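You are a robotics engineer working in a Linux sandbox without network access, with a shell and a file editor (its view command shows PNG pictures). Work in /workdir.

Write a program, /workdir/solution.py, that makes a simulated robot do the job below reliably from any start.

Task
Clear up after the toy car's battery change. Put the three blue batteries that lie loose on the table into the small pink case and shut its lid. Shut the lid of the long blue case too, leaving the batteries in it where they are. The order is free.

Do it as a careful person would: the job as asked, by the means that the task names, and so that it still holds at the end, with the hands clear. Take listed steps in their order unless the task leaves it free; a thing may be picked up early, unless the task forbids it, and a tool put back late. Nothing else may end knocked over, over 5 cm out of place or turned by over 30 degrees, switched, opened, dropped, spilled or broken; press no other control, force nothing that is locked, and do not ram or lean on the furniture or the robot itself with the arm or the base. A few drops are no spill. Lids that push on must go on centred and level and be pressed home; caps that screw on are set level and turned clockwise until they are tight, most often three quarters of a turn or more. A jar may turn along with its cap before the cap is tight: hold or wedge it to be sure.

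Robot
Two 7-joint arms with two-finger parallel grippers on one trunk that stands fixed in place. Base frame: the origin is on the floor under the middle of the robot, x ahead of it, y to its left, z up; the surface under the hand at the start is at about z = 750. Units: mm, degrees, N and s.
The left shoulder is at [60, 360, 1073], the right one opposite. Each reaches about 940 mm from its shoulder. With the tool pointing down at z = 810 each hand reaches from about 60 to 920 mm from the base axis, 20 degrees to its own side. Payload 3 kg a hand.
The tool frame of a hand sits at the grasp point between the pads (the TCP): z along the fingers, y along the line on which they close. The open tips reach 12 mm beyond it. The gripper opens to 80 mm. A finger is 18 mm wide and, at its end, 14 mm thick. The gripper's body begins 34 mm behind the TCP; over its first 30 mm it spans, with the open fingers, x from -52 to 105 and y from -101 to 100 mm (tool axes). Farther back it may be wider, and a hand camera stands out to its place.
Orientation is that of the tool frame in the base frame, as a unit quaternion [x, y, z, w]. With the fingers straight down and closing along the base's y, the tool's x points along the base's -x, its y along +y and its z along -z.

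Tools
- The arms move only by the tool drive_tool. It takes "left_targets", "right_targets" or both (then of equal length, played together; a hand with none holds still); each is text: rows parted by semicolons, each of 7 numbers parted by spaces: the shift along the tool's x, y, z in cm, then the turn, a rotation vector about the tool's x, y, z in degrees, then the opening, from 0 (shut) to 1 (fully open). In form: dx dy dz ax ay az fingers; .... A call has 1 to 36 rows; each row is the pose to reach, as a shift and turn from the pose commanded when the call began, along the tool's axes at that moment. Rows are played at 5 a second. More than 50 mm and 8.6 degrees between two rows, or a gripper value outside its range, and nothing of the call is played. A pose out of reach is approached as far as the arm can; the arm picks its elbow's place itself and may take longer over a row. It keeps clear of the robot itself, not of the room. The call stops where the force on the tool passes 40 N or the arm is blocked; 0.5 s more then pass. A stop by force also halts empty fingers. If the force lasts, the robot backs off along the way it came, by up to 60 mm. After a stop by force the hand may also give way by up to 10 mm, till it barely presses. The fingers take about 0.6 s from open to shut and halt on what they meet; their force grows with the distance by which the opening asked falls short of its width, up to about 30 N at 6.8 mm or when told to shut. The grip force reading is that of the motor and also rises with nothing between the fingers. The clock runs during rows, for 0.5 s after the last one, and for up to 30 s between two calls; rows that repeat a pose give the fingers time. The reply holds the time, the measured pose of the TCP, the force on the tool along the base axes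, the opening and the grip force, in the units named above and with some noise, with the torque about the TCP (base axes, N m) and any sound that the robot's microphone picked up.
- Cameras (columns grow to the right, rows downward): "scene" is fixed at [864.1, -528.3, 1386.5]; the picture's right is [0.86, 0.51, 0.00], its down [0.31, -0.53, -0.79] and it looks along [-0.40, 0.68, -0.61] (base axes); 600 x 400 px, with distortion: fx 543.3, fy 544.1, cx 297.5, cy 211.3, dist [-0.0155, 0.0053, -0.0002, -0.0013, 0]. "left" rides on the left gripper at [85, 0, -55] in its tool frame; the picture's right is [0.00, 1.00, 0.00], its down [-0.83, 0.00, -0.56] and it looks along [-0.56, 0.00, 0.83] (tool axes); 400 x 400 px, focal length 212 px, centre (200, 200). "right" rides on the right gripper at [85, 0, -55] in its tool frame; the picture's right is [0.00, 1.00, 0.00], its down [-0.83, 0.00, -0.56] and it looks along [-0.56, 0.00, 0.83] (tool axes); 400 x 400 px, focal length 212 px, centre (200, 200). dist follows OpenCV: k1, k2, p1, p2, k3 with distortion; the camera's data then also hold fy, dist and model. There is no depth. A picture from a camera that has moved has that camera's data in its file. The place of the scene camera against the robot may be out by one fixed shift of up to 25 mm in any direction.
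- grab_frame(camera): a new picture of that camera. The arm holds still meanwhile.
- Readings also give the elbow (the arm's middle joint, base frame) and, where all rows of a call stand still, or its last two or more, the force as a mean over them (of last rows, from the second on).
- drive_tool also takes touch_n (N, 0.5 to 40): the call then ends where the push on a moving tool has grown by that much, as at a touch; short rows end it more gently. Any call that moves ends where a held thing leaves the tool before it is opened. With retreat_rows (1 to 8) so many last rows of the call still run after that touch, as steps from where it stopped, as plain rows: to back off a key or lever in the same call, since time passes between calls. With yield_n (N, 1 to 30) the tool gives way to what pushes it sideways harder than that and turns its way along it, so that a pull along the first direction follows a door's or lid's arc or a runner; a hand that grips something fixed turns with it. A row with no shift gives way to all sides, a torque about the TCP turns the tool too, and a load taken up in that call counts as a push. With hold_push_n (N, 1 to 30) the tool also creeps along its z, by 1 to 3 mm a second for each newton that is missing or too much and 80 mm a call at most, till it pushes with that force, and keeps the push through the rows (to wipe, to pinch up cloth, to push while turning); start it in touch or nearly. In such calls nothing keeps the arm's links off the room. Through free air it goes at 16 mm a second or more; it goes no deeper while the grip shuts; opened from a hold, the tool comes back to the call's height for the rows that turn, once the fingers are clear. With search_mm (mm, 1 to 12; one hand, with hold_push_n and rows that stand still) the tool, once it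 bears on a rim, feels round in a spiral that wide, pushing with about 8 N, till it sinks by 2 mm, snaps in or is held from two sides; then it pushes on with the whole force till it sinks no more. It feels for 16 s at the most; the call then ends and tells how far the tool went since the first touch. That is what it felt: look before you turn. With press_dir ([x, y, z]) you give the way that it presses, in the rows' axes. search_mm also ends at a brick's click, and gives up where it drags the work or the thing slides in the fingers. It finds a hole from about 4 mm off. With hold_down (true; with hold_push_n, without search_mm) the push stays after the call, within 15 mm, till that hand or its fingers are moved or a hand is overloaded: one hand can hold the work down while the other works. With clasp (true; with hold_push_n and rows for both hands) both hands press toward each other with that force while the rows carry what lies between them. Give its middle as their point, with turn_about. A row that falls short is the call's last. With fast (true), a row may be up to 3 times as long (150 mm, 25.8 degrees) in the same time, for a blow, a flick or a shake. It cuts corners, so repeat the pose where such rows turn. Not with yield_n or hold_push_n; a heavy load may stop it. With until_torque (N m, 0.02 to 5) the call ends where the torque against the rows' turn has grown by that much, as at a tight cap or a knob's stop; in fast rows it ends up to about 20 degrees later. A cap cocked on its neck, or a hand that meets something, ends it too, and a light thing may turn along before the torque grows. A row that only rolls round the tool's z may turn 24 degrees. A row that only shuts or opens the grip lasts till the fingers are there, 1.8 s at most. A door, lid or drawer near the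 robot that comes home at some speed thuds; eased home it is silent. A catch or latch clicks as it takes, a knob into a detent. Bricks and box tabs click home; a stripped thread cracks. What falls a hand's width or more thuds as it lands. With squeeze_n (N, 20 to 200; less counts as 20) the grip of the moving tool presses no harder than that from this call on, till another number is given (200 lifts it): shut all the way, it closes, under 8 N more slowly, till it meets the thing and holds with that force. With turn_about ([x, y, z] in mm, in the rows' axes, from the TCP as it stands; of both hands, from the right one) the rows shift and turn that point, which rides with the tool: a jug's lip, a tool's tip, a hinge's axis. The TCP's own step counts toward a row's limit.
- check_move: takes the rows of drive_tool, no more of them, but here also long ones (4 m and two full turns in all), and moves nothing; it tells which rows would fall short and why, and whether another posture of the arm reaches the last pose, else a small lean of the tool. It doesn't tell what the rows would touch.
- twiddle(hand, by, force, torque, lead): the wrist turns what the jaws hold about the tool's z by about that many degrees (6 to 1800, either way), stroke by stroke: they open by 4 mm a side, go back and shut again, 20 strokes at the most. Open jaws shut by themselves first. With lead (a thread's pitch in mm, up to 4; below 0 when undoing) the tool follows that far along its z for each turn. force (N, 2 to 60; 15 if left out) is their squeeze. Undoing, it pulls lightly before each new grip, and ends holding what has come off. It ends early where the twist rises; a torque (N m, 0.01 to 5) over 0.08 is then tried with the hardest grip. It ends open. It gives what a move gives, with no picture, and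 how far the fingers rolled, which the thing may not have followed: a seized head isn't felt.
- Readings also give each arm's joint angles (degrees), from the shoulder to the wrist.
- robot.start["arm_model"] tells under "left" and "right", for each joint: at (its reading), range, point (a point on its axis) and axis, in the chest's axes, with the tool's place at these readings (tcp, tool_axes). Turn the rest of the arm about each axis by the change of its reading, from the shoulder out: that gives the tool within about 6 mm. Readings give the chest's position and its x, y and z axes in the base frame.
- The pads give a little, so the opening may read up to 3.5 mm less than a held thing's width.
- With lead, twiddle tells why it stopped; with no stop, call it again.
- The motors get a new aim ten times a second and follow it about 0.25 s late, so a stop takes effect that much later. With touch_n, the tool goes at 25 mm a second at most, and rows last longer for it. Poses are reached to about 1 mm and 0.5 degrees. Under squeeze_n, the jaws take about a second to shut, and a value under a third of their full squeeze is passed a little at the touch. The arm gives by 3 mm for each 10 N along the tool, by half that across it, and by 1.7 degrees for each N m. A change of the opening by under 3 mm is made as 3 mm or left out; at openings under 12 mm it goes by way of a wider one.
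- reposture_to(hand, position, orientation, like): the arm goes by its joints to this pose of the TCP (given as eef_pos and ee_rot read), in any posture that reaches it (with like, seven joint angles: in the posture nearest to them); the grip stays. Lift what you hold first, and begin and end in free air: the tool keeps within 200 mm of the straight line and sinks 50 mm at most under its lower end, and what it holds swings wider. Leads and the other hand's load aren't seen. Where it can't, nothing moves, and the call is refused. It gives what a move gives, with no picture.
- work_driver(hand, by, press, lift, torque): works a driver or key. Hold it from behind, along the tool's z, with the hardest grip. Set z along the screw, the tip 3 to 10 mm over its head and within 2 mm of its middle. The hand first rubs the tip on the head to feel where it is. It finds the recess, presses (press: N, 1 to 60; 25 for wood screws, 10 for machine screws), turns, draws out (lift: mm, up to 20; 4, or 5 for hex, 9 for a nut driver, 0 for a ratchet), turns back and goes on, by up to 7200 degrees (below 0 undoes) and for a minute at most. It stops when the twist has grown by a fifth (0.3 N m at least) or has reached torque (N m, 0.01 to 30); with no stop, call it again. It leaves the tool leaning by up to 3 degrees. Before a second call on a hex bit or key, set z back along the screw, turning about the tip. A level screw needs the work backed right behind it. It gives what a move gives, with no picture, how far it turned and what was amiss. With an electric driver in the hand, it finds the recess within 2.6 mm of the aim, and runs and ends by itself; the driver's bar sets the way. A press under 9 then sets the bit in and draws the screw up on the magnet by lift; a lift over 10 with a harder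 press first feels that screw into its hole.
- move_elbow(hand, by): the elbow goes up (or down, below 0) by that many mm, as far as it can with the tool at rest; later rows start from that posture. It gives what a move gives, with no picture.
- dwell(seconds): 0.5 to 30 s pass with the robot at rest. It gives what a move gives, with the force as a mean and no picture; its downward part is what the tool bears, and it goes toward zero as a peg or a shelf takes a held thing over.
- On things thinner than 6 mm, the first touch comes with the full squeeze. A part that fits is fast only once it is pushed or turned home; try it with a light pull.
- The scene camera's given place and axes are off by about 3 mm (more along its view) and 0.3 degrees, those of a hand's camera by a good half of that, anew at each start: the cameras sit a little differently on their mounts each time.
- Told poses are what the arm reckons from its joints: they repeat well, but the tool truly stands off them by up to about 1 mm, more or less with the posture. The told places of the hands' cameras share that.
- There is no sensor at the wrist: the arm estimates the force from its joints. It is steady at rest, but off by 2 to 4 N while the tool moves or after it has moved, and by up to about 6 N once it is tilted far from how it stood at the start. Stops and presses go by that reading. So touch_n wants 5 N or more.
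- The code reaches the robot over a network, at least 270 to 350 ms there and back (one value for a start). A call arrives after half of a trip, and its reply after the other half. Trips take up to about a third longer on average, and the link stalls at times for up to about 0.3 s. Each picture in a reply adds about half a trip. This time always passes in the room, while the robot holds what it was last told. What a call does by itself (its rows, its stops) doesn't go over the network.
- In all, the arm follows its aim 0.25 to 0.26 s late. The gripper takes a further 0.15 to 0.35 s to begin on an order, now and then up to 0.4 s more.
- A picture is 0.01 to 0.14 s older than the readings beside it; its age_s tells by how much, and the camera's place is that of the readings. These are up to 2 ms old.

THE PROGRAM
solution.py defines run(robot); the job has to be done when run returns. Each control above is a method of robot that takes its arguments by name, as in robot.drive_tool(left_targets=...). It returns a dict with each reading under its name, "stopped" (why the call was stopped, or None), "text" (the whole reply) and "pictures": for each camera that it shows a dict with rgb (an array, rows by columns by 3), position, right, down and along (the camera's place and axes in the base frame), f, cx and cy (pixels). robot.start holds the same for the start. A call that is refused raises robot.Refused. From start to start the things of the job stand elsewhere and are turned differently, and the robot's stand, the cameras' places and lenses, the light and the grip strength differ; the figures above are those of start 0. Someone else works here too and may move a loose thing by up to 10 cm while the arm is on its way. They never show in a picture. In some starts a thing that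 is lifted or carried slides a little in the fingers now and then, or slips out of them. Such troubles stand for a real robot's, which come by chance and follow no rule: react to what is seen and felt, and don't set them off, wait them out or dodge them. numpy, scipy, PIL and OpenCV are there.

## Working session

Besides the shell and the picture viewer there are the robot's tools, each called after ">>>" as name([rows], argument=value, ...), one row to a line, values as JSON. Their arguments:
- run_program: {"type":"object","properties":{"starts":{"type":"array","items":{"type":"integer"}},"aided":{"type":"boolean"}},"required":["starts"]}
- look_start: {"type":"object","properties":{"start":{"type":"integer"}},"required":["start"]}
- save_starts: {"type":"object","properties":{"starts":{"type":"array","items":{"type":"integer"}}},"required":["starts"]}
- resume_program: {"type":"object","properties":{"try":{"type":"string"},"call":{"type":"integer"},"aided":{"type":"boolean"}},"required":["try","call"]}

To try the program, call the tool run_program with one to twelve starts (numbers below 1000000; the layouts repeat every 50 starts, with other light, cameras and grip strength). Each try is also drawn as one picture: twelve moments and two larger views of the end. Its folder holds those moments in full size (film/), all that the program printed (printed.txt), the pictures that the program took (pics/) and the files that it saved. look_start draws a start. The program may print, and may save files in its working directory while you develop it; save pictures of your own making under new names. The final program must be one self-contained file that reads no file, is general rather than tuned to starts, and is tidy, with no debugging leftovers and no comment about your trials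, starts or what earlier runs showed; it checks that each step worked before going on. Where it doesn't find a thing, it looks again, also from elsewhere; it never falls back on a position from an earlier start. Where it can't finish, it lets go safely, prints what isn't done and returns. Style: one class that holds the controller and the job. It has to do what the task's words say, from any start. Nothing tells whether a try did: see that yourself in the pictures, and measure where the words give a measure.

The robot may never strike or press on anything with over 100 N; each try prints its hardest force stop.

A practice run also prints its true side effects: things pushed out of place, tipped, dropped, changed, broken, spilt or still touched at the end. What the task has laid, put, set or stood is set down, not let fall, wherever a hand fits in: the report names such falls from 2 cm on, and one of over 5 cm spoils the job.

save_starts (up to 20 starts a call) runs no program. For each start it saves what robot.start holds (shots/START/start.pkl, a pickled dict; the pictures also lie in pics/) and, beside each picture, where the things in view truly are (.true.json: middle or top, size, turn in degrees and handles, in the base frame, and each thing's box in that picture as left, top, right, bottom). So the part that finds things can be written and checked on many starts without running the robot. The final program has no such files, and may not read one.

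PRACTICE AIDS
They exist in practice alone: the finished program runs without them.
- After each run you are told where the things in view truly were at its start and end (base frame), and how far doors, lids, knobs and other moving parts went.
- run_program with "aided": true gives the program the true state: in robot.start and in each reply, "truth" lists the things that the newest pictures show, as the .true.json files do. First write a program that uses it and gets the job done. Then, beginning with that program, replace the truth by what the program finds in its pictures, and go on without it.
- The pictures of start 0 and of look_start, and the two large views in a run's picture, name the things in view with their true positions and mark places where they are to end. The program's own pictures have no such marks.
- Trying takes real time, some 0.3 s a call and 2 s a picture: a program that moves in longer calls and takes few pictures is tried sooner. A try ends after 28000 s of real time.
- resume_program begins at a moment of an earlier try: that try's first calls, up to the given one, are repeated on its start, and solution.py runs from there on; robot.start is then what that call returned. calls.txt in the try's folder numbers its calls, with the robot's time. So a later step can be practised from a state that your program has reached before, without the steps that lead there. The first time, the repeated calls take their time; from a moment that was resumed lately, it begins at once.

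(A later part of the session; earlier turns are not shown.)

```bash
cd /workdir; sed -n 1,420p solution.py
```

```text
"""Put the three loose batteries into the pink case and shut the lids of both cases.

Things are found by fitting their outlines to the pictures of the hand cameras. Each tool
pose is the cheapest of many candidates that is in reach and keeps the hand clear.

Lengths are in mm and angles in degrees, in the base frame unless said otherwise.
A battery's pose is (x, y, heading of its white end); a case's pose is
(x, y, heading from its middle to its hinge, angle of its lid).
"""
import itertools
from collections import Counter
from contextlib import suppress
from functools import partial
from types import SimpleNamespace

import cv2
import numpy as np
from scipy import ndimage, optimize
from scipy.spatial.transform import Rotation

# The things of the job.
TABLE = 750.0
BATTERY_COUNT = 3
BATTERY_RADIUS, BATTERY_HALF = 7.0, 25.0
WHITE_FROM = 9.0             # where the white end begins, from the battery's middle
CASES = {"pink": SimpleNamespace(length=112.0, width=88.0, height=22.0),
         "blue": SimpleNamespace(length=200.0, width=74.0, height=20.0)}
WALL, CORNER, BEVEL = 4.0, 8.0, 2.0
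LID_DEPTH, TAB_HALF, TAB_REACH = 9.0, 12.0, 5.0   # the tab is the latch in the middle of the lid's front
LID_STOP = 95.0
CLUTTER_TOP = TABLE + 65.0   # what else lies on the table is taken to be this high

# The robot. Boxes are pairs of corners in the tool frame, a finger's from the face of its pad.
HANDS = {"left": 1.0, "right": -1.0}
FINGER_BOXES = np.array([[[-9, 0, -8], [9, 14, 12]], [[-10, 4, -18], [10, 18, -8]],
                         [[-10, 8, -34], [10, 27, -18]]], float)
BODY_BOXES = np.array([[[-24, -102, -56], [24, 102, -34]], [[-28, -102, -78], [28, 102, -56]],
                       [[-32, -102, -112], [32, 102, -78]], [[-52, -16, -80], [-28, 16, -45]],
                       [[78, -14, -82], [107, 14, -49]], [[30, -8, -98], [80, 8, -68]],
                       [[-44, -44, -160], [44, 90, -107]]], float)
TIP = FINGER_BOXES[0, 1]
FINGER_SHAPE = np.array([[(0.4, 9.9), (15.3, 9.9), (15.3, -4.6), (0.4, -4.6)],      # (y, z) as it is seen
                         [(6.6, -4.6), (15.3, -4.6), (32.3, -24.0), (15.0, -24.0)]])
FULL_OPENING = 80.0
CAMERA_PLACE, CAMERA_AXIS = np.array([85.0, 0.0, -55.0]), np.array([-0.56, 0.0, 0.83])
WRIST_BACK, WRIST_ASIDE, WRIST_RADIUS = 207.0, 88.0, 65.0
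STRETCHES = (660.0, 680.0, 700.0, 713.0, 718.5)   # from the shoulder to the wrist; at the last the arm is straight
STRETCH_COSTS = (0.0, 0.4, 1.6, 3.0, 6.0)
EASY_POSTURE = np.array([0.0, 15.0, 0.0, 110.0, 0.0, 60.0, 0.0])
JOINT_MARGIN = 3.0
LEVER = 300.0                # the length that counts as much as a radian

# Moving. Poses are (x, y, z, yaw, pitch) of the left hand, mirrored for the right.
PARKED = (380, 450, 1120, 0, 0)
SURVEYS = (((560, 260, 1120, 0, 15), (720, 260, 1100, 0, 25), (500, 40, 1120, 0, 15)),
           ((400, 330, 1060, 0, 30), (620, 380, 1060, 0, 10), (700, 120, 1040, 0, 5), (420, 80, 1060, 0, 30)))
TRAVEL_FLOOR = TABLE + 172.0  # between places, the whole hand travels above this
MAX_SAG = 20.0                # how far it may dip under that on the way
EASY_PITCH = -10.0            # leans the hand away from an open lid in front of it
PEEP_OPENING = 55.0           # a hand that leans far out sees what is under it only between its fingers
TOUCH = 6.0
MAX_DROP = 16.0               # how far a battery may sink when it is let go
EASY_RANGE = 690.0            # a case this near to a shoulder, measured level, is easy to work at
MAX_SLIDE, MAX_TWIST = 240.0, 18.0   # how far the pink case may be pulled and turned to bring it there
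IN_PLACE = 30.0               # how near to its old place it has to end
MAX_STEPS, MAX_SETBACKS = 40, 5
RELAY_COST = 3.0              # of setting a battery down in between, to take it better
HARD_COST, MAX_COST = 7.0, 20.0

# Seeing.
MAP_STEP = 2.0
MAP_X, MAP_Y = np.arange(200.0, 1100.0, MAP_STEP), np.arange(-640.0, 640.0, MAP_STEP)
MAP = np.stack(np.meshgrid(MAP_X, MAP_Y, indexing="ij"), axis=-1)
GOOD_MATCH = 0.42             # of an outline to a picture, where 1 is perfect
FINE = 2                      # outlines are fitted on pictures enlarged this many times

UP = np.array([0.0, 0.0, 1.0])


def norm(vectors):
    return np.sqrt(np.einsum("...i,...i", vectors, vectors))


def heading(angle):
    """Level unit vector(s) pointing that many degrees from the base's x."""
    angle = np.radians(angle)
    return np.stack([np.cos(angle), np.sin(angle), np.zeros_like(angle)], axis=-1)


def bearing(vector):
    return np.degrees(np.arctan2(vector[..., 1], vector[..., 0]))


def wrap(angle, period=360.0):
    return (angle + period / 2) % period - period / 2


def ramp(value, low, high):
    """0 up to low, 1 from high on, linear between."""
    return np.clip((value - low) / (high - low), 0.0, 1.0)


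def lifted(points, height):
    """The x and y of the points, at that height."""
    return np.concatenate([points[..., :2], np.broadcast_to(height, points.shape[:-1])[..., None]], axis=-1)


def combinations(*choices):
    """Every combination of the choices, as one array for each of them."""
    return [column.ravel() for column in np.meshgrid(*choices, indexing="ij")]


def about_up(angle):
    return Rotation.from_euler("z", angle, degrees=True).as_matrix()


def tool_turn(yaw, pitch, roll=0.0):
    """Rotation(s) of a tool that points down with its -x towards yaw, then pitches and rolls."""
    angles = np.stack(np.broadcast_arrays(yaw, np.add(roll, 0.0) * -1, np.add(pitch, 180.0)), axis=-1)
    return Rotation.from_euler("ZXY", angles, degrees=True).as_matrix()


def box_points(box, spacing=np.inf):
    """Points on the faces of a box, at most that far apart; by default only its corners."""
    lines = [np.linspace(low, high, 2 + int((high - low) / spacing)) for low, high in box.T]
    points = np.column_stack(combinations(*lines))
    return points[(points[:, None] == box).any(axis=(1, 2))]


class BatteryTidier:
    """The job and the controller that does it. A step that fails raises RuntimeError."""

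    def __init__(self, robot):
        self.robot = robot
        self.readings = robot.start
        self.arms = {hand: self.read_arm(robot.start, hand) for hand in HANDS}
        self.openings = dict.fromkeys(HANDS, FULL_OPENING)
        self.hands_out = set(HANDS)
        self.hand_points = self.sample_hand()
        self.wood = {}                            # the table's colour in each camera
        self.mounts = {}                          # how far each camera sits off its told place
        self.cases = dict.fromkeys(CASES)         # poses; None while unknown
        self.latched, self.clicked = set(), False
        self.home = None                          # where the pink case stood, if it was fetched
        self.loose, self.packed = [], []          # poses of the batteries
        self.laid = 0                             # how often one was let go in the pink case
        self.blocked = 0                          # how often one could not be brought down
        self.grip = None                          # how a battery sits in a hand
        self.clutter = np.full(MAP.shape[:2], np.inf)
        self.surveys = 0
        self.misses = []                          # plans that did not work out

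    # ------------------------------------------------------------------ the job

    def do_job(self):
        """Work off the open steps, retrying those that fail; then let go, withdraw and report."""
        setbacks = Counter()
        for _ in range(MAX_STEPS):
            step = next((step for step in self.open_steps() if setbacks[step[0]] < MAX_SETBACKS), None)
            if step is None:
                break
            if not self.attempt(*step):
                setbacks[step[0]] += 1
        for _ in range(MAX_SETBACKS):
            if self.grip:
                self.attempt("put the battery back on the table", partial(self.put_down, self.plan_staging))
        for hand in sorted(self.hands_out):
            self.attempt(f"withdraw the {hand} hand", partial(self.park, hand))
        undone = [f"the {name} case is not shut" for name in CASES if name not in self.latched]
        if len(self.packed) < BATTERY_COUNT:
            undone.append(f"only {len(self.packed)} of {BATTERY_COUNT} batteries were seen in the pink case")
        if self.out_of_place():
            undone.append("the pink case is not back in its place")
        print("Not done: " + "; ".join(undone) if undone else "Done: batteries packed, both lids shut.")

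    def open_steps(self):
        """The steps that are due and possible now, the most urgent first."""
        lacking = len(self.packed) < BATTERY_COUNT
        known = [name for name, pose in self.cases.items() if pose is not None]
        if len(known) < len(CASES) or (lacking and not self.loose and not self.grip):
            yield "find the things", self.survey
        if self.grip:
            if "pink" in known:
                yield f"put down battery {len(self.packed) + 1}", partial(self.put_down, self.plan_delivery)
            return
        # The blue lid comes first: shut, it is out of the way and guards its batteries.
        if "blue" in known and "blue" not in self.latched:
            yield "shut the blue case", partial(self.shut, "blue")
        if "pink" not in known:
            return
        if "pink" in self.latched:
            if self.out_of_place():
                yield "put the pink case back", self.return_case
            return
        if self.hard_to_reach():
            yield "bring the pink case nearer", self.fetch_case
        if lacking and self.loose:
            yield f"pick up battery {len(self.packed) + 1}", self.pick_up
        # If all were laid in the case and none turns up elsewhere, one that does not show is taken to be in it.
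        if not lacking or (self.laid >= BATTERY_COUNT and not self.loose):
            yield "shut the pink case", partial(self.shut, "pink")

    def hard_to_reach(self):
        """Whether the pink case is too far for what is left to do or, before work has begun, awkwardly far."""
        if self.range_of(self.cases["pink"]) < EASY_RANGE + IN_PLACE:
            return False
        cost = self.least_cost([self.plan_shutting("pink")])
        if len(self.packed) < BATTERY_COUNT:
            cost = max(cost, self.least_cost(self.packing_prospects()))
        return cost >= (HARD_COST if self.home is None and not self.packed else MAX_COST)

    def out_of_place(self):
        pose = self.cases["pink"]
        return self.home is not None and (pose is None or norm(pose[:2] - self.home[:2]) > IN_PLACE)

    def attempt(self, name, step):
        try:
            step()
        except (RuntimeError, self.robot.Refused) as trouble:
            print(f"Could not {name}: {trouble}")
            return False
        return True

    def survey(self):
        """Look over the whole table with both hands, from other places than last time."""
        views = []
        for hand, side in HANDS.items():
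            poses = SURVEYS[self.surveys % len(SURVEYS)]
            for x, y, z, yaw, pitch in poses:
                self.travel(hand, np.array([x, side * y, z], float), tool_turn(side * yaw, pitch))
                views.append(self.look(hand))
            if hand not in self.mounts:
                self.calibrate(hand, views[-len(poses):])
        self.surveys += 1
        for name in CASES:
            self.cases[name] = self.find_case(name, views, 0.0 if name in self.latched else 90.0)
        self.clutter = self.find_clutter(views)
        self.loose = []
        self.note_batteries(views)
        missing = [f"the {name} case" for name, pose in self.cases.items() if pose is None]
        if not missing and len(self.loose) + bool(self.grip) + len(self.packed) != BATTERY_COUNT:
            self.seek_case("pink")
        if len(self.packed) < BATTERY_COUNT and not self.loose and not self.grip:
            missing.append("a loose battery")
        if missing:
            raise RuntimeError("no sight of " + " or ".join(missing))

    def pick_up(self):
        """Grasp and lift the handiest loose battery."""
        prospects = self.packing_prospects()
        if not prospects:
            raise RuntimeError("neither hand could lay it in the case")
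        plan = self.close_in(partial(self.plan_pick, prospects), self.sight_battery)
        hand, battery = plan.hand, plan.anchor
        if self.lower(hand, plan.path[0], plan.turn) > 2.5:
            self.miss(plan, "the fingers met something above the table")
        point, turn = self.pose(hand)
        self.set_fingers(hand, 0.0)
        if abs(self.width(hand) - plan.width) > 4.0:
            self.set_fingers(hand, plan.opening)
            self.miss(plan, "the fingers did not close on the battery")
        # The pads centre the battery and turn it square to themselves.
        axis = heading(battery[2]) @ turn * ([0, 1, 0] if plan.width > BATTERY_HALF else [1, 0, 1])
        middle = (lifted(battery, self.floor_at(battery) + BATTERY_RADIUS) - point) @ turn * [1, 0, 1]
        self.grip = SimpleNamespace(hand=hand, width=plan.width, middle=middle, axis=axis / norm(axis),
                                    prospect=self.least_cost(prospects))
        self.loose = [other for other in self.loose if other is not battery]
        self.rise(hand)

    def put_down(self, make_plan):
        """Set the held battery down as planned, and look whether it lies there."""
        plan = self.close_in(make_plan, self.sight_place)
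        hand, count = plan.hand, len(self.packed)
        short = self.lower(hand, plan.path[0] - 2 * UP, plan.turn) - 2
        if short > max(MAX_DROP - plan.drop, 4.0) + min(3.0 * self.blocked, 9.0):
            self.blocked += 1
            self.miss(plan, "the battery or a finger came to rest too high")
        eased = self.pose(hand)[0] + 2.5 * UP
        self.drive(hand, [eased, eased + plan.path[1] - plan.path[0]], step=4.0)
        self.grip = None
        self.set_fingers(hand, self.width(hand) + 6.0)
        self.rise(hand)
        view = self.look(hand)
        if not plan.case:
            self.note_batteries([view], plan.anchor)
            return
        self.packed, self.laid = [], self.laid + 1
        if self.sight_case("pink", view) is not None:
            self.note_batteries([view], plan.anchor)
        if len(self.packed) != count + 1:
            self.seek_case("pink")
        if len(self.packed) <= count:
            raise RuntimeError("it is not to be seen in the case")

    def fetch_case(self):
        """Grip the pink case and pull it within easy reach, noting where it stood."""
        plan = self.reach_for("pink", self.plan_fetching)
        self.home = plan.anchor if self.home is None else self.home
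        self.set_fingers(plan.hand, 0.0)
        self.slide_case(plan)

    def return_case(self):
        """Push the shut pink case back to where it stood."""
        self.slide_case(self.reach_for("pink", lambda: self.plan_pushing(self.cases["pink"], self.home)))

    def slide_case(self, plan):
        """Move the pink case along a plan's path, let go of it, and look whether it has come along."""
        self.drive(plan.hand, plan.path[1:], about_up(plan.change[2]) @ plan.turn, step=10.0, touch_n=2 * TOUCH)
        self.cases["pink"] = plan.anchor + plan.change
        self.set_fingers(plan.hand, plan.opening)
        self.seek_case("pink")
        if norm(self.cases["pink"][:2] - plan.anchor[:2]) < IN_PLACE / 3:
            self.miss(plan, "it has not moved")

    def shut(self, name):
        """Sweep the lid over with shut fingers, then press it straight down till it latches."""
        count = len(self.packed)
        plan = self.reach_for(name, partial(self.plan_shutting, name))
        if name == "pink" and len(self.packed) < count:
            raise RuntimeError("a battery is no longer to be seen in it")
        hand, self.clicked = plan.hand, False
        self.drive(hand, plan.path[1:-1], touch_n=2 * TOUCH)
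        swept = norm(self.pose(hand)[0] - plan.path[-2]) < 5.0
        for force in (15.0, 28.0):
            if swept and not self.clicked:
                self.drive(hand, [plan.path[-1] - UP * force / 2.5], step=2.0, touch_n=force)
                self.drive(hand, [plan.path[-2]])
        self.rise(hand)
        self.cases[name] = np.append(self.cases[name][:3], 0.0 if swept else 60.0)
        self.seek_case(name)
        if not self.clicked or self.cases[name][3] > 15.0:
            self.miss(plan, "the lid has not latched")
        self.latched.add(name)

    def reach_for(self, name, make_plan):
        """Bring a hand to the start of its path at a case; returns the plan."""
        plan = self.close_in(make_plan, lambda plan: self.sight_case(name, self.look(plan.hand)))
        if self.lower(plan.hand, plan.path[0], plan.turn) > 3.0:
            self.miss(plan, "the fingers met something on their way down")
        return plan

    def close_in(self, make_plan, sight):
        """Bring a hand close above its work, looking twice on the way; returns the plan."""
        for _ in range(5):
            plan = make_plan()
            if plan is None:
                raise RuntimeError("neither hand has the reach and the room for it")
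            self.travel(plan.hand, plan.hover, plan.turn, plan.joints)
            if not self.follow(plan, sight(plan)):
                continue
            halfway = lifted(plan.path[0], min(plan.path[0][2] + 65.0, plan.hover[2]))
            self.openings[plan.hand] = 0.0 if self.grip else plan.opening
            if self.lower(plan.hand, halfway, plan.turn) > 3.0:
                self.miss(plan, "the hand met something on its way down")
            if self.follow(plan, sight(plan)):
                return plan
        raise RuntimeError("things are not where they were last seen")

    @staticmethod
    def follow(plan, pose):
        """Shift a plan to where its thing is now seen; False if it has to be made anew."""
        if pose is None:
            return False
        twist = wrap(pose[2] - plan.anchor[2])
        if norm(pose[:2] - plan.anchor[:2]) > 7.0 or abs(twist) > 7.0:
            return False
        turn = about_up(twist)
        plan.path = lifted(pose, 0.0) + (plan.path - lifted(plan.anchor, 0.0)) @ turn.T
        plan.turn, plan.anchor = turn @ plan.turn, pose
        return True

    def miss(self, plan, reason):
        """Back away from a plan that failed and keep later plans from repeating it."""
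        self.misses.append(plan)
        self.rise(plan.hand)
        raise RuntimeError(reason)

    # ------------------------------------------------------------------ keeping track of things

    def sight_battery(self, plan):
        """The pose of the battery that the hand is after; None if it or a case has moved."""
        if self.width(plan.hand) < plan.opening - 4.0:
            self.set_fingers(plan.hand, plan.opening)
        view = self.look(plan.hand)
        self.note_batteries([view], plan.anchor)
        battery = min(self.loose, key=lambda pose: norm(pose[:2] - plan.anchor[:2]), default=None)
        if battery is None or norm(battery[:2] - plan.anchor[:2]) > BATTERY_HALF:
            self.misses.append(plan)
            self.note_batteries([self.look_at(plan.anchor, TABLE + 260)], plan.anchor)
            return None
        for name, pose in self.cases.items():
            if pose is not None and norm(pose[:2] - battery[:2]) < 300 and self.case_is_gone(name, view):
                self.seek_case(name)
                return None
        return battery

    def sight_place(self, plan):
        """The pose of the place for the held battery; None if things have changed since the plan."""
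        view = self.look(plan.hand)
        count = len(self.loose) + len(self.packed)
        pose = self.sight_case(plan.case, view) if plan.case else plan.anchor
        if pose is None:
            return None
        self.note_batteries([view], plan.path[0], radius=70.0)
        slid = norm(self.grip.middle - plan.middle) > 3.0
        return None if slid or len(self.loose) + len(self.packed) > count else pose

    def sight_case(self, name, view):
        """The pose of a case in the view; None if it took a look from elsewhere to find it."""
        pose = self.refit_case(name, [view], self.cases[name])
        if pose is None:
            self.seek_case(name)
        else:
            self.cases[name] = pose
        return pose

    def seek_case(self, name):
        """Look at a case from above, following it if it has moved, and count what is packed."""
        pose, height = self.cases[name], TABLE + 200
        for _ in range(4):
```

>>> run_program(starts=[423,425,427,428,429,418,400,410,415,416,422,431], aided=false)

```text
start 423: the program ran to its end; ended at 251 s after 88 calls; force stops 0; side effects: none; picture: runs/031_start423/film.png
truly, at the start (base frame, mm): toy car battery middle [626.0, 78.0, 757.0], turned -58.0 degrees; pink case top [720.0, -23.0, 754.0], turned 10.0 degrees; toy car battery middle [487.0, 98.0, 757.0], turned 110.0 degrees; toy car battery middle [570.0, -9.0, 757.0], turned 10.0 degrees; pink case lid middle [711.0, 26.0, 818.0], turned to 90.0 degrees (shut 0.0, open 95.0); blue case lid middle [663.0, -250.0, 808.0], turned to 90.0 degrees (shut 0.0, open 95.0); pink case middle [720.0, -23.0, 761.0], turned 10.0 degrees; blue case middle [620.0, -250.0, 760.0], turned -90.0 degrees; new battery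 middle [600.0, -184.0, 761.0], turned -88.0 degrees; plush bee middle [817.0, 367.0, 778.0]; new battery middle [616.0, -186.0, 761.0], turned -91.0 degrees; new battery middle [633.0, -192.0, 761.0], turned 94.0 degrees; remote control middle [712.0, 490.0, 763.0], turned -86.0 degrees
truly, at the end (base frame, mm): toy car battery middle [698.0, -27.0, 761.0], turned 100.0 degrees; pink case top [721.0, -23.0, 754.0], turned 10.0 degrees; toy car battery middle [741.0, -20.0, 761.0], turned 101.0 degrees; toy car battery middle [764.0, -15.0, 761.0], turned 102.0 degrees; pink case lid middle [721.0, -24.0, 777.0], turned to -0.0 degrees (shut 0.0, open 95.0); blue case lid middle [620.0, -250.0, 775.0], turned to -0.0 degrees (shut 0.0, open 95.0)
truly, parts that move: pink case lid turns from 0 (shut) to 95 (open) degrees: 90 at the start, -0 to 90 on the way, -0 at the end; blue case lid turns from 0 (shut) to 95 (open) degrees: 90 at the start, -0 to 90 on the way, -0 at the end; reverse button slides from 0 (shut) to 2 (open) mm: -0 at the start, -0 to -0 on the way, -0 at the end; forward button slides from 0 (shut) to 2 (open) mm: -0 at the start, -0 to -0 on the way, -0 at the end; front wheel pair turns from 0 (shut) to 360 (open) degrees: -0 at the start, -0 to -0 on the way, -0 at the end; rear wheel pair turns from 0 (shut) to 360 (open) degrees: -0 at the start, -0 to -0 on the way, -0 at the end; test button slides from 0 (shut) to 3 (open) mm: -0 at the start, -0 to -0 on the way, -0 at the end
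Done: batteries packed, both lids shut.

start 425: the program ran to its end; ended at 279 s after 88 calls; force stops 0; side effects: none; picture: runs/031_start425/film.png
truly, at the start (base frame, mm): toy car battery middle [745.0, 193.0, 757.0], turned 125.0 degrees; pink case top [736.0, 51.0, 754.0], turned 137.0 degrees; toy car battery middle [550.0, 33.0, 757.0], turned 117.0 degrees; toy car battery middle [591.0, 164.0, 757.0], turned -70.0 degrees; pink case lid middle [702.0, 14.0, 818.0], turned to 90.0 degrees (shut 0.0, open 95.0); blue case lid middle [663.0, -250.0, 808.0], turned to 90.0 degrees (shut 0.0, open 95.0); blue case middle [620.0, -250.0, 760.0], turned -90.0 degrees; new battery middle [633.0, -192.0, 761.0], turned 94.0 degrees; new battery middle [616.0, -186.0, 761.0], turned -91.0 degrees; new battery middle [600.0, -184.0, 761.0], turned -88.0 degrees; rear wheel pair middle [761.0, -320.0, 764.0], turned to -0.0 degrees (shut 0.0, open 360.0); radio car middle [816.0, -320.0, 778.0], turned -90.0 degrees; front wheel pair middle [873.0, -320.0, 764.0], turned to -0.0 degrees (shut 0.0, open 360.0); pink case middle [736.0, 51.0, 761.0], turned 137.0 degrees; plush bee middle [817.0, 367.0, 778.0]; remote control middle [712.0, 490.0, 763.0], turned -86.0 degrees
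truly, at the end (base frame, mm): toy car battery middle [773.0, 24.0, 761.0], turned 48.0 degrees; pink case top [738.0, 50.0, 754.0], turned 137.0 degrees; toy car battery middle [747.0, 48.0, 761.0], turned 47.0 degrees; toy car battery middle [720.0, 68.0, 761.0], turned -133.0 degrees; pink case lid middle [739.0, 51.0, 777.0], turned to -0.0 degrees (shut 0.0, open 95.0); blue case lid middle [620.0, -250.0, 775.0], turned to -0.0 degrees (shut 0.0, open 95.0)
truly, parts that move: pink case lid turns from 0 (shut) to 95 (open) degrees: 90 at the start, -0 to 90 on the way, -0 at the end; blue case lid turns from 0 (shut) to 95 (open) degrees: 90 at the start, -0 to 90 on the way, -0 at the end; rear wheel pair turns from 0 (shut) to 360 (open) degrees: -0 at the start, -0 to -0 on the way, -0 at the end; front wheel pair turns from 0 (shut) to 360 (open) degrees: -0 at the start, -0 to -0 on the way, -0 at the end; reverse button slides from 0 (shut) to 2 (open) mm: -0 at the start, -0 to -0 on the way, -0 at the end; forward button slides from 0 (shut) to 2 (open) mm: -0 at the start, -0 to -0 on the way, -0 at the end; test button slides from 0 (shut) to 3 (open) mm: -0 at the start, -0 to -0 on the way, -0 at the end; clear case lid turns from 0 (shut) to 95 (open) degrees: -0 at the start, -0 to -0 on the way, -0 at the end
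Done: batteries packed, both lids shut.

start 427: the program ran to its end; ended at 227 s after 89 calls; force stops 0; side effects: none; picture: runs/031_start427/film.png
truly, at the start (base frame, mm): toy car battery middle [712.0, 131.0, 757.0], turned 17.0 degrees; pink case top [511.0, -19.0, 754.0], turned 158.0 degrees; toy car battery middle [699.0, 50.0, 757.0], turned -153.0 degrees; toy car battery middle [537.0, 120.0, 757.0], turned -149.0 degrees; pink case lid middle [492.0, -65.0, 818.0], turned to 90.0 degrees (shut 0.0, open 95.0); blue case lid middle [663.0, -250.0, 808.0], turned to 90.0 degrees (shut 0.0, open 95.0); pink case middle [511.0, -19.0, 761.0], turned 158.0 degrees; blue case middle [620.0, -250.0, 760.0], turned -90.0 degrees; rear wheel pair middle [742.0, -320.0, 764.0], turned to -0.0 degrees (shut 0.0, open 360.0); new battery middle [633.0, -192.0, 761.0], turned 94.0 degrees; new battery middle [616.0, -186.0, 761.0], turned -91.0 degrees; new battery middle [600.0, -184.0, 761.0], turned -88.0 degrees; radio car middle [797.0, -320.0, 778.0], turned -90.0 degrees; notebook middle [730.0, -580.0, 756.0], turned -6.0 degrees; front wheel pair middle [854.0, -320.0, 764.0], turned to -0.0 degrees (shut 0.0, open 360.0); plush bee middle [817.0, 367.0, 778.0]
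truly, at the end (base frame, mm): toy car battery middle [522.0, -22.0, 761.0], turned -112.0 degrees; pink case top [511.0, -20.0, 754.0], turned 158.0 degrees; toy car battery middle [491.0, -9.0, 761.0], turned -112.0 degrees; toy car battery middle [552.0, -41.0, 761.0], turned -112.0 degrees; pink case lid middle [512.0, -18.0, 777.0], turned to -0.0 degrees (shut 0.0, open 95.0); blue case lid middle [620.0, -250.0, 775.0], turned to -0.0 degrees (shut 0.0, open 95.0)
truly, parts that move: pink case lid turns from 0 (shut) to 95 (open) degrees: 90 at the start, -0 to 90 on the way, -0 at the end; blue case lid turns from 0 (shut) to 95 (open) degrees: 90 at the start, -0 to 90 on the way, -0 at the end; rear wheel pair turns from 0 (shut) to 360 (open) degrees: -0 at the start, -0 to -0 on the way, -0 at the end; front wheel pair turns from 0 (shut) to 360 (open) degrees: -0 at the start, -0 to -0 on the way, -0 at the end; reverse button slides from 0 (shut) to 2 (open) mm: -0 at the start, -0 to -0 on the way, -0 at the end; test button slides from 0 (shut) to 3 (open) mm: -0 at the start, -0 to -0 on the way, -0 at the end; clear case lid turns from 0 (shut) to 95 (open) degrees: -0 at the start, -0 to -0 on the way, -0 at the end
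Done: batteries packed, both lids shut.

start 428: the program ran to its end; ended at 232 s after 88 calls; force stops 0; side effects: none; picture: runs/031_start428/film.png
truly, at the start (base frame, mm): toy car battery middle [862.0, 158.0, 757.0], turned 72.0 degrees; pink case top [693.0, 15.0, 754.0], turned -45.0 degrees; toy car battery middle [853.0, 268.0, 757.0], turned 2.0 degrees; toy car battery middle [503.0, 91.0, 757.0], turned -170.0 degrees; pink case lid middle [728.0, 50.0, 818.0], turned to 90.0 degrees (shut 0.0, open 95.0); blue case lid middle [613.0, -250.0, 808.0], turned to 90.0 degrees (shut 0.0, open 95.0); new battery middle [550.0, -184.0, 761.0], turned -88.0 degrees; new battery middle [566.0, -186.0, 761.0], turned -91.0 degrees; new battery middle [583.0, -192.0, 761.0], turned 94.0 degrees; blue case middle [570.0, -250.0, 760.0], turned -90.0 degrees; plush bee middle [767.0, 367.0, 778.0]; reverse button middle [696.0, 484.0, 777.0], slid to -0.0 (shut 0.0, open 2.0); remote control middle [662.0, 490.0, 763.0], turned -86.0 degrees; forward button middle [695.0, 501.0, 777.0], slid to -0.0 (shut 0.0, open 2.0); plastic pot plant middle [664.0, 584.0, 823.0], turned -90.0 degrees; pink case middle [693.0, 15.0, 761.0], turned -45.0 degrees
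truly, at the end (base frame, mm): toy car battery middle [677.0, 32.0, 761.0], turned 45.0 degrees; pink case top [694.0, 14.0, 754.0], turned -45.0 degrees; toy car battery middle [701.0, 10.0, 761.0], turned 45.0 degrees; toy car battery middle [722.0, -17.0, 761.0], turned 47.0 degrees; pink case lid middle [693.0, 14.0, 777.0], turned to -0.0 degrees (shut 0.0, open 95.0); blue case lid middle [569.0, -250.0, 775.0], turned to -0.0 degrees (shut 0.0, open 95.0)
truly, parts that move: pink case lid turns from 0 (shut) to 95 (open) degrees: 90 at the start, -0 to 90.1 on the way, -0 at the end; blue case lid turns from 0 (shut) to 95 (open) degrees: 90 at the start, -0 to 90 on the way, -0 at the end; reverse button slides from 0 (shut) to 2 (open) mm: -0 at the start, -0 to -0 on the way, -0 at the end; forward button slides from 0 (shut) to 2 (open) mm: -0 at the start, -0 to -0 on the way, -0 at the end; front wheel pair turns from 0 (shut) to 360 (open) degrees: -0 at the start, -0 to -0 on the way, -0 at the end; rear wheel pair turns from 0 (shut) to 360 (open) degrees: -0 at the start, -0 to -0 on the way, -0 at the end; test button slides from 0 (shut) to 3 (open) mm: -0 at the start, -0 to -0 on the way, -0 at the end; clear case lid turns from 0 (shut) to 95 (open) degrees: -0 at the start, -0 to -0 on the way, -0 at the end
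Done: batteries packed, both lids shut.

start 429: the program ran to its end; ended at 245 s after 90 calls; force stops 0; side effects: none; picture: runs/031_start429/film.png
truly, at the start (base frame, mm): toy car battery middle [733.0, 264.0, 757.0], turned 168.0 degrees; pink case top [805.0, -31.0, 754.0], turned -102.0 degrees; toy car battery middle [595.0, 274.0, 757.0], turned -58.0 degrees; toy car battery middle [666.0, 284.0, 757.0], turned 1.0 degrees; pink case lid middle [854.0, -41.0, 818.0], turned to 90.0 degrees (shut 0.0, open 95.0); blue case lid middle [663.0, -250.0, 808.0], turned to 90.0 degrees (shut 0.0, open 95.0); blue case middle [620.0, -250.0, 760.0], turned -90.0 degrees; new battery middle [600.0, -184.0, 761.0], turned -88.0 degrees; new battery middle [616.0, -186.0, 761.0], turned -91.0 degrees; new battery middle [633.0, -192.0, 761.0], turned 94.0 degrees; plush bee middle [817.0, 367.0, 778.0]; reverse button middle [747.0, 483.0, 777.0], slid to -0.0 (shut 0.0, open 2.0); remote control middle [712.0, 490.0, 763.0], turned -86.0 degrees; forward button middle [746.0, 500.0, 777.0], slid to -0.0 (shut 0.0, open 2.0); plastic pot plant middle [714.0, 584.0, 823.0], turned -90.0 degrees; pink case middle [805.0, -31.0, 761.0], turned -102.0 degrees
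truly, at the end (base frame, mm): toy car battery middle [801.0, -53.0, 761.0], turned 172.0 degrees; pink case top [805.0, -31.0, 754.0], turned -102.0 degrees; toy car battery middle [808.0, -12.0, 761.0], turned -12.0 degrees; toy car battery middle [794.0, -74.0, 761.0], turned 167.0 degrees; pink case lid middle [803.0, -31.0, 777.0], turned to -0.0 degrees (shut 0.0, open 95.0); blue case lid middle [619.0, -250.0, 775.0], turned to -0.0 degrees (shut 0.0, open 95.0)
truly, parts that move: pink case lid turns from 0 (shut) to 95 (open) degrees: 90 at the start, -0 to 90 on the way, -0 at the end; blue case lid turns from 0 (shut) to 95 (open) degrees: 90 at the start, -0 to 90 on the way, -0 at the end; reverse button slides from 0 (shut) to 2 (open) mm: -0 at the start, -0 to -0 on the way, -0 at the end; forward button slides from 0 (shut) to 2 (open) mm: -0 at the start, -0 to -0 on the way, -0 at the end; rear wheel pair turns from 0 (shut) to 360 (open) degrees: -0 at the start, -0 to -0 on the way, -0 at the end; front wheel pair turns from 0 (shut) to 360 (open) degrees: -0 at the start, -0 to -0 on the way, -0 at the end; test button slides from 0 (shut) to 3 (open) mm: -0 at the start, -0 to -0 on the way, -0 at the end; clear case lid turns from 0 (shut) to 95 (open) degrees: -0 at the start, -0 to -0 on the way, -0 at the end
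Done: batteries packed, both lids shut.

start 418: the program ran to its end; ended at 296 s after 108 calls; force stops 0; side effects: none; picture: runs/031_start418/film.png
truly, at the start (base frame, mm): toy car battery middle [721.0, 115.0, 757.0], turned -133.0 degrees; pink case top [833.0, -21.0, 754.0], turned 23.0 degrees; toy car battery middle [610.0, 186.0, 757.0], turned -25.0 degrees; toy car battery middle [691.0, 187.0, 757.0], turned -174.0 degrees; pink case lid middle [813.0, 25.0, 818.0], turned to 90.0 degrees (shut 0.0, open 95.0); blue case lid middle [663.0, -250.0, 808.0], turned to 90.0 degrees (shut 0.0, open 95.0); blue case middle [620.0, -250.0, 760.0], turned -90.0 degrees; new battery middle [633.0, -192.0, 761.0], turned 94.0 degrees; new battery middle [616.0, -186.0, 761.0], turned -91.0 degrees; new battery middle [600.0, -184.0, 761.0], turned -88.0 degrees; rear wheel pair middle [894.0, -367.0, 764.0], turned to -0.0 degrees (shut 0.0, open 360.0); plush bee middle [817.0, 367.0, 778.0]; notebook middle [730.0, -580.0, 756.0], turned -6.0 degrees; radio car middle [949.0, -367.0, 778.0], turned -90.0 degrees; remote control middle [712.0, 490.0, 763.0], turned -86.0 degrees; pink case middle [833.0, -21.0, 761.0], turned 23.0 degrees
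truly, at the end (base frame, mm): toy car battery middle [863.0, -20.0, 761.0], turned -70.0 degrees; pink case top [836.0, -28.0, 754.0], turned 15.0 degrees; toy car battery middle [882.0, -21.0, 761.0], turned 105.0 degrees; toy car battery middle [819.0, -40.0, 761.0], turned -75.0 degrees; pink case lid middle [836.0, -29.0, 777.0], turned to -0.0 degrees (shut 0.0, open 95.0); blue case lid middle [619.0, -250.0, 775.0], turned to -0.0 degrees (shut 0.0, open 95.0)
truly, parts that move: pink case lid turns from 0 (shut) to 95 (open) degrees: 90 at the start, -0 to 96.6 on the way, -0 at the end; blue case lid turns from 0 (shut) to 95 (open) degrees: 90 at the start, -0 to 90 on the way, -0 at the end; rear wheel pair turns from 0 (shut) to 360 (open) degrees: -0 at the start, -0 to -0 on the way, -0 at the end; reverse button slides from 0 (shut) to 2 (open) mm: -0 at the start, -0 to -0 on the way, -0 at the end; forward button slides from 0 (shut) to 2 (open) mm: -0 at the start, -0 to -0 on the way, -0 at the end; front wheel pair turns from 0 (shut) to 360 (open) degrees: -0 at the start, -0 to -0 on the way, -0 at the end; test button slides from 0 (shut) to 3 (open) mm: -0 at the start, -0 to -0 on the way, -0 at the end; clear case lid turns from 0 (shut) to 95 (open) degrees: -0 at the start, -0 to -0 on the way, -0 at the end
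Done: batteries packed, both lids shut.

start 400: the program ran to its end; ended at 241 s after 89 calls; force stops 0; side effects: none; picture: runs/031_start400/film.png
truly, at the start (base frame, mm): toy car battery middle [763.0, 151.0, 757.0], turned 96.0 degrees; pink case top [563.0, 58.0, 754.0], turned 44.0 degrees; toy car battery middle [604.0, 200.0, 757.0], turned 41.0 degrees; toy car battery middle [733.0, 32.0, 757.0], turned -16.0 degrees; pink case lid middle [528.0, 94.0, 818.0], turned to 90.0 degrees (shut 0.0, open 95.0); blue case lid middle [613.0, -200.0, 808.0], turned to 90.0 degrees (shut 0.0, open 95.0); blue case middle [570.0, -200.0, 760.0], turned -90.0 degrees; new battery middle [550.0, -134.0, 761.0], turned -88.0 degrees; new battery middle [566.0, -136.0, 761.0], turned -91.0 degrees; new battery middle [583.0, -142.0, 761.0], turned 94.0 degrees; pink case middle [563.0, 58.0, 761.0], turned 44.0 degrees; plush bee middle [767.0, 417.0, 778.0]; reverse button middle [697.0, 533.0, 777.0], slid to -0.0 (shut 0.0, open 2.0); remote control middle [662.0, 540.0, 763.0], turned -86.0 degrees; rear wheel pair middle [844.0, -341.0, 764.0], turned to -0.0 degrees (shut 0.0, open 360.0); notebook middle [680.0, -530.0, 756.0], turned -6.0 degrees
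truly, at the end (base frame, mm): toy car battery middle [545.0, 37.0, 761.0], turned -47.0 degrees; pink case top [564.0, 57.0, 754.0], turned 44.0 degrees; toy car battery middle [585.0, 77.0, 761.0], turned -44.0 degrees; toy car battery middle [597.0, 89.0, 761.0], turned 134.0 degrees; pink case lid middle [565.0, 56.0, 777.0], turned to -0.0 degrees (shut 0.0, open 95.0); blue case lid middle [570.0, -200.0, 775.0], turned to -0.0 degrees (shut 0.0, open 95.0)
truly, parts that move: pink case lid turns from 0 (shut) to 95 (open) degrees: 90 at the start, -0 to 90 on the way, -0 at the end; blue case lid turns from 0 (shut) to 95 (open) degrees: 90 at the start, -0 to 90 on the way, -0 at the end; reverse button slides from 0 (shut) to 2 (open) mm: -0 at the start, -0 to -0 on the way, -0 at the end; rear wheel pair turns from 0 (shut) to 360 (open) degrees: -0 at the start, -0 to -0 on the way, -0 at the end; forward button slides from 0 (shut) to 2 (open) mm: -0 at the start, -0 to -0 on the way, -0 at the end; test button slides from 0 (shut) to 3 (open) mm: -0 at the start, -0 to -0 on the way, -0 at the end; front wheel pair turns from 0 (shut) to 360 (open) degrees: -0 at the start, -0 to -0 on the way, -0 at the end
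Done: batteries packed, both lids shut.

start 410: the program ran to its end; ended at 223 s after 88 calls; force stops 0; side effects: none; picture: runs/031_start410/film.png
truly, at the start (base frame, mm): toy car battery middle [638.0, 283.0, 757.0], turned 118.0 degrees; pink case top [688.0, 75.0, 754.0], turned -139.0 degrees; toy car battery middle [577.0, 325.0, 757.0], turned -12.0 degrees; toy car battery middle [480.0, 156.0, 757.0], turned 12.0 degrees; pink case lid middle [721.0, 37.0, 818.0], turned to 90.0 degrees (shut 0.0, open 95.0); blue case lid middle [613.0, -200.0, 808.0], turned to 90.0 degrees (shut 0.0, open 95.0); blue case middle [570.0, -200.0, 760.0], turned -90.0 degrees; new battery middle [583.0, -142.0, 761.0], turned 94.0 degrees; new battery middle [566.0, -136.0, 761.0], turned -91.0 degrees; new battery middle [550.0, -134.0, 761.0], turned -88.0 degrees; rear wheel pair middle [716.0, -270.0, 764.0], turned to -0.0 degrees (shut 0.0, open 360.0); radio car middle [771.0, -270.0, 778.0], turned -90.0 degrees; pink case middle [688.0, 75.0, 761.0], turned -139.0 degrees; front wheel pair middle [828.0, -270.0, 764.0], turned to -0.0 degrees (shut 0.0, open 360.0); notebook middle [680.0, -530.0, 756.0], turned -6.0 degrees; plush bee middle [767.0, 417.0, 778.0]
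truly, at the end (base frame, mm): toy car battery middle [668.0, 59.0, 761.0], turned 132.0 degrees; pink case top [688.0, 74.0, 754.0], turned -139.0 degrees; toy car battery middle [718.0, 102.0, 761.0], turned 131.0 degrees; toy car battery middle [694.0, 83.0, 761.0], turned 131.0 degrees; pink case lid middle [688.0, 75.0, 777.0], turned to -0.0 degrees (shut 0.0, open 95.0); blue case lid middle [570.0, -200.0, 775.0], turned to -0.0 degrees (shut 0.0, open 95.0)
truly, parts that move: pink case lid turns from 0 (shut) to 95 (open) degrees: 90 at the start, -0 to 90.1 on the way, -0 at the end; blue case lid turns from 0 (shut) to 95 (open) degrees: 90 at the start, -0 to 90 on the way, -0 at the end; rear wheel pair turns from 0 (shut) to 360 (open) degrees: -0 at the start, -0 to -0 on the way, -0 at the end; front wheel pair turns from 0 (shut) to 360 (open) degrees: -0 at the start, -0 to -0 on the way, -0 at the end; reverse button slides from 0 (shut) to 2 (open) mm: -0 at the start, -0 to -0 on the way, -0 at the end; forward button slides from 0 (shut) to 2 (open) mm: -0 at the start, -0 to -0 on the way, -0 at the end; test button slides from 0 (shut) to 3 (open) mm: -0 at the start, -0 to -0 on the way, -0 at the end
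Done: batteries packed, both lids shut.

start 415: the program ran to its end; ended at 252 s after 90 calls; force stops 0; side effects: none; picture: runs/031_start415/film.png
truly, at the start (base frame, mm): toy car battery middle [632.0, 129.0, 757.0], turned 161.0 degrees; pink case top [705.0, -30.0, 754.0], turned 151.0 degrees; toy car battery middle [492.0, 91.0, 757.0], turned 67.0 degrees; toy car battery middle [507.0, 187.0, 757.0], turned -23.0 degrees; pink case lid middle [681.0, -74.0, 818.0], turned to 90.0 degrees (shut 0.0, open 95.0); blue case lid middle [663.0, -250.0, 808.0], turned to 90.0 degrees (shut 0.0, open 95.0); pink case middle [705.0, -30.0, 761.0], turned 151.0 degrees; plush bee middle [817.0, 367.0, 778.0]; new battery middle [600.0, -184.0, 761.0], turned -88.0 degrees; new battery middle [616.0, -186.0, 761.0], turned -91.0 degrees; blue case middle [620.0, -250.0, 760.0], turned -90.0 degrees; new battery middle [633.0, -192.0, 761.0], turned 94.0 degrees; reverse button middle [747.0, 483.0, 777.0], slid to -0.0 (shut 0.0, open 2.0); remote control middle [712.0, 490.0, 763.0], turned -86.0 degrees; forward button middle [746.0, 500.0, 777.0], slid to -0.0 (shut 0.0, open 2.0); radio car middle [779.0, -320.0, 778.0], turned -90.0 degrees
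truly, at the end (base frame, mm): toy car battery middle [744.0, -58.0, 761.0], turned -119.0 degrees; pink case top [706.0, -31.0, 754.0], turned 151.0 degrees; toy car battery middle [681.0, -22.0, 761.0], turned 61.0 degrees; toy car battery middle [712.0, -39.0, 761.0], turned 61.0 degrees; pink case lid middle [707.0, -30.0, 777.0], turned to -0.0 degrees (shut 0.0, open 95.0); blue case lid middle [619.0, -250.0, 775.0], turned to -0.0 degrees (shut 0.0, open 95.0)
truly, parts that move: pink case lid turns from 0 (shut) to 95 (open) degrees: 90 at the start, -0 to 90.1 on the way, -0 at the end; blue case lid turns from 0 (shut) to 95 (open) degrees: 90 at the start, -0 to 90 on the way, -0 at the end; reverse button slides from 0 (shut) to 2 (open) mm: -0 at the start, -0 to -0 on the way, -0 at the end; forward button slides from 0 (shut) to 2 (open) mm: -0 at the start, -0 to -0 on the way, -0 at the end; rear wheel pair turns from 0 (shut) to 360 (open) degrees: -0 at the start, -0 to -0 on the way, -0 at the end; front wheel pair turns from 0 (shut) to 360 (open) degrees: -0 at the start, -0 to -0 on the way, -0 at the end
Done: batteries packed, both lids shut.

start 416: the program ran to its end; ended at 247 s after 88 calls; force stops 0; side effects: none; picture: runs/031_start416/film.png
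truly, at the start (base frame, mm): toy car battery middle [820.0, 245.0, 757.0], turned -37.0 degrees; pink case top [541.0, 278.0, 754.0], turned 55.0 degrees; toy car battery middle [760.0, 245.0, 757.0], turned 121.0 degrees; toy car battery middle [724.0, 322.0, 757.0], turned -151.0 degrees; pink case lid middle [500.0, 306.0, 818.0], turned to 90.0 degrees (shut 0.0, open 95.0); blue case lid middle [613.0, -200.0, 808.0], turned to 90.0 degrees (shut 0.0, open 95.0); new battery middle [583.0, -142.0, 761.0], turned 94.0 degrees; new battery middle [566.0, -136.0, 761.0], turned -91.0 degrees; new battery middle [550.0, -134.0, 761.0], turned -88.0 degrees; blue case middle [570.0, -200.0, 760.0], turned -90.0 degrees; pink case middle [541.0, 278.0, 761.0], turned 55.0 degrees; rear wheel pair middle [844.0, -213.0, 764.0], turned to -0.0 degrees (shut 0.0, open 360.0); radio car middle [899.0, -213.0, 778.0], turned -90.0 degrees; front wheel pair middle [956.0, -213.0, 764.0], turned to -0.0 degrees (shut 0.0, open 360.0); remote control middle [662.0, 540.0, 763.0], turned -86.0 degrees; plush bee middle [767.0, 417.0, 778.0]
truly, at the end (base frame, mm): toy car battery middle [554.0, 299.0, 761.0], turned 157.0 degrees; pink case top [542.0, 278.0, 754.0], turned 55.0 degrees; toy car battery middle [533.0, 258.0, 761.0], turned -19.0 degrees; toy car battery middle [562.0, 314.0, 761.0], turned -25.0 degrees; pink case lid middle [543.0, 277.0, 777.0], turned to -0.0 degrees (shut 0.0, open 95.0); blue case lid middle [570.0, -200.0, 775.0], turned to -0.0 degrees (shut 0.0, open 95.0); pink case middle [542.0, 278.0, 761.0], turned 55.0 degrees
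truly, parts that move: pink case lid turns from 0 (shut) to 95 (open) degrees: 90 at the start, -0 to 90 on the way, -0 at the end; blue case lid turns from 0 (shut) to 95 (open) degrees: 90 at the start, -0 to 90 on the way, -0 at the end; rear wheel pair turns from 0 (shut) to 360 (open) degrees: -0 at the start, -0 to -0 on the way, -0 at the end; front wheel pair turns from 0 (shut) to 360 (open) degrees: -0 at the start, -0 to -0 on the way, -0 at the end; reverse button slides from 0 (shut) to 2 (open) mm: -0 at the start, -0 to -0 on the way, -0 at the end; forward button slides from 0 (shut) to 2 (open) mm: -0 at the start, -0 to -0 on the way, -0 at the end; clear case lid turns from 0 (shut) to 95 (open) degrees: -0 at the start, -0 to -0 on the way, -0 at the end
Done: batteries packed, both lids shut.

start 422: the program ran to its end; ended at 238 s after 90 calls; force stops 0; side effects: none; picture: runs/031_start422/film.png
truly, at the start (base frame, mm): toy car battery middle [769.0, 133.0, 757.0], turned -179.0 degrees; pink case top [455.0, 39.0, 754.0], turned -57.0 degrees; toy car battery middle [720.0, 64.0, 757.0], turned -16.0 degrees; toy car battery middle [494.0, 155.0, 757.0], turned 179.0 degrees; pink case lid middle [497.0, 66.0, 818.0], turned to 90.0 degrees (shut 0.0, open 95.0); blue case lid middle [613.0, -250.0, 808.0], turned to 90.0 degrees (shut 0.0, open 95.0); plush bee middle [767.0, 367.0, 778.0]; new battery middle [550.0, -184.0, 761.0], turned -88.0 degrees; blue case middle [570.0, -250.0, 760.0], turned -90.0 degrees; new battery middle [566.0, -186.0, 761.0], turned -91.0 degrees; new battery middle [583.0, -192.0, 761.0], turned 94.0 degrees; pink case middle [455.0, 39.0, 761.0], turned -57.0 degrees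; reverse button middle [697.0, 483.0, 777.0], slid to -0.0 (shut 0.0, open 2.0); remote control middle [662.0, 490.0, 763.0], turned -86.0 degrees; radio car middle [791.0, -320.0, 778.0], turned -90.0 degrees; plush lamb middle [848.0, 495.0, 778.0]
truly, at the end (base frame, mm): toy car battery middle [465.0, 15.0, 761.0], turned -147.0 degrees; pink case top [455.0, 38.0, 754.0], turned -57.0 degrees; toy car battery middle [436.0, 73.0, 761.0], turned 32.0 degrees; toy car battery middle [448.0, 45.0, 761.0], turned 33.0 degrees; pink case lid middle [454.0, 38.0, 777.0], turned to -0.0 degrees (shut 0.0, open 95.0); blue case lid middle [569.0, -250.0, 775.0], turned to -0.0 degrees (shut 0.0, open 95.0)
truly, parts that move: pink case lid turns from 0 (shut) to 95 (open) degrees: 90 at the start, -0 to 90 on the way, -0 at the end; blue case lid turns from 0 (shut) to 95 (open) degrees: 90 at the start, -0 to 90 on the way, -0 at the end; reverse button slides from 0 (shut) to 2 (open) mm: -0 at the start, -0 to -0 on the way, -0 at the end; forward button slides from 0 (shut) to 2 (open) mm: -0 at the start, -0 to -0 on the way, -0 at the end; rear wheel pair turns from 0 (shut) to 360 (open) degrees: -0 at the start, -0 to -0 on the way, -0 at the end; test button slides from 0 (shut) to 3 (open) mm: -0 at the start, -0 to -0 on the way, -0 at the end; front wheel pair turns from 0 (shut) to 360 (open) degrees: -0 at the start, -0 to -0 on the way, -0 at the end; clear case lid turns from 0 (shut) to 95 (open) degrees: -0 at the start, -0 to -0 on the way, -0 at the end
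Done: batteries packed, both lids shut.

start 431: the program ran to its end; ended at 240 s after 94 calls; force stops 0; side effects: none; picture: runs/031_start431/film.png
truly, at the start (base frame, mm): toy car battery middle [645.0, -38.0, 757.0], turned 68.0 degrees; pink case top [536.0, -92.0, 754.0], turned -122.0 degrees; toy car battery middle [657.0, 175.0, 757.0], turned 25.0 degrees; toy car battery middle [561.0, 113.0, 757.0], turned -156.0 degrees; pink case lid middle [578.0, -119.0, 818.0], turned to 90.0 degrees (shut 0.0, open 95.0); blue case lid middle [663.0, -300.0, 808.0], turned to 90.0 degrees (shut 0.0, open 95.0); pink case middle [536.0, -92.0, 761.0], turned -122.0 degrees; blue case middle [620.0, -300.0, 760.0], turned -90.0 degrees; new battery middle [600.0, -234.0, 761.0], turned -88.0 degrees; new battery middle [616.0, -236.0, 761.0], turned -91.0 degrees; new battery middle [633.0, -242.0, 761.0], turned 94.0 degrees; rear wheel pair middle [774.0, -370.0, 764.0], turned to -0.0 degrees (shut 0.0, open 360.0); radio car middle [829.0, -370.0, 778.0], turned -90.0 degrees; plush bee middle [817.0, 317.0, 778.0]
truly, at the end (base frame, mm): toy car battery middle [527.0, -112.0, 761.0], turned 148.0 degrees; pink case top [537.0, -92.0, 754.0], turned -122.0 degrees; toy car battery middle [556.0, -75.0, 761.0], turned -44.0 degrees; toy car battery middle [561.0, -53.0, 761.0], turned -33.0 degrees; pink case lid middle [536.0, -91.0, 777.0], turned to -0.0 degrees (shut 0.0, open 95.0); blue case lid middle [619.0, -300.0, 775.0], turned to -0.0 degrees (shut 0.0, open 95.0)
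truly, parts that move: pink case lid turns from 0 (shut) to 95 (open) degrees: 90 at the start, -0 to 90.1 on the way, -0 at the end; blue case lid turns from 0 (shut) to 95 (open) degrees: 90 at the start, -0 to 90 on the way, -0 at the end; rear wheel pair turns from 0 (shut) to 360 (open) degrees: -0 at the start, -0 to -0 on the way, -0 at the end; reverse button slides from 0 (shut) to 2 (open) mm: -0 at the start, -0 to -0 on the way, -0 at the end; front wheel pair turns from 0 (shut) to 360 (open) degrees: -0 at the start, -0 to -0 on the way, -0 at the end; test button slides from 0 (shut) to 3 (open) mm: -0 at the start, -0 to -0 on the way, -0 at the end; forward button slides from 0 (shut) to 2 (open) mm: -0 at the start, -0 to -0 on the way, -0 at the end
Done: batteries packed, both lids shut.
```

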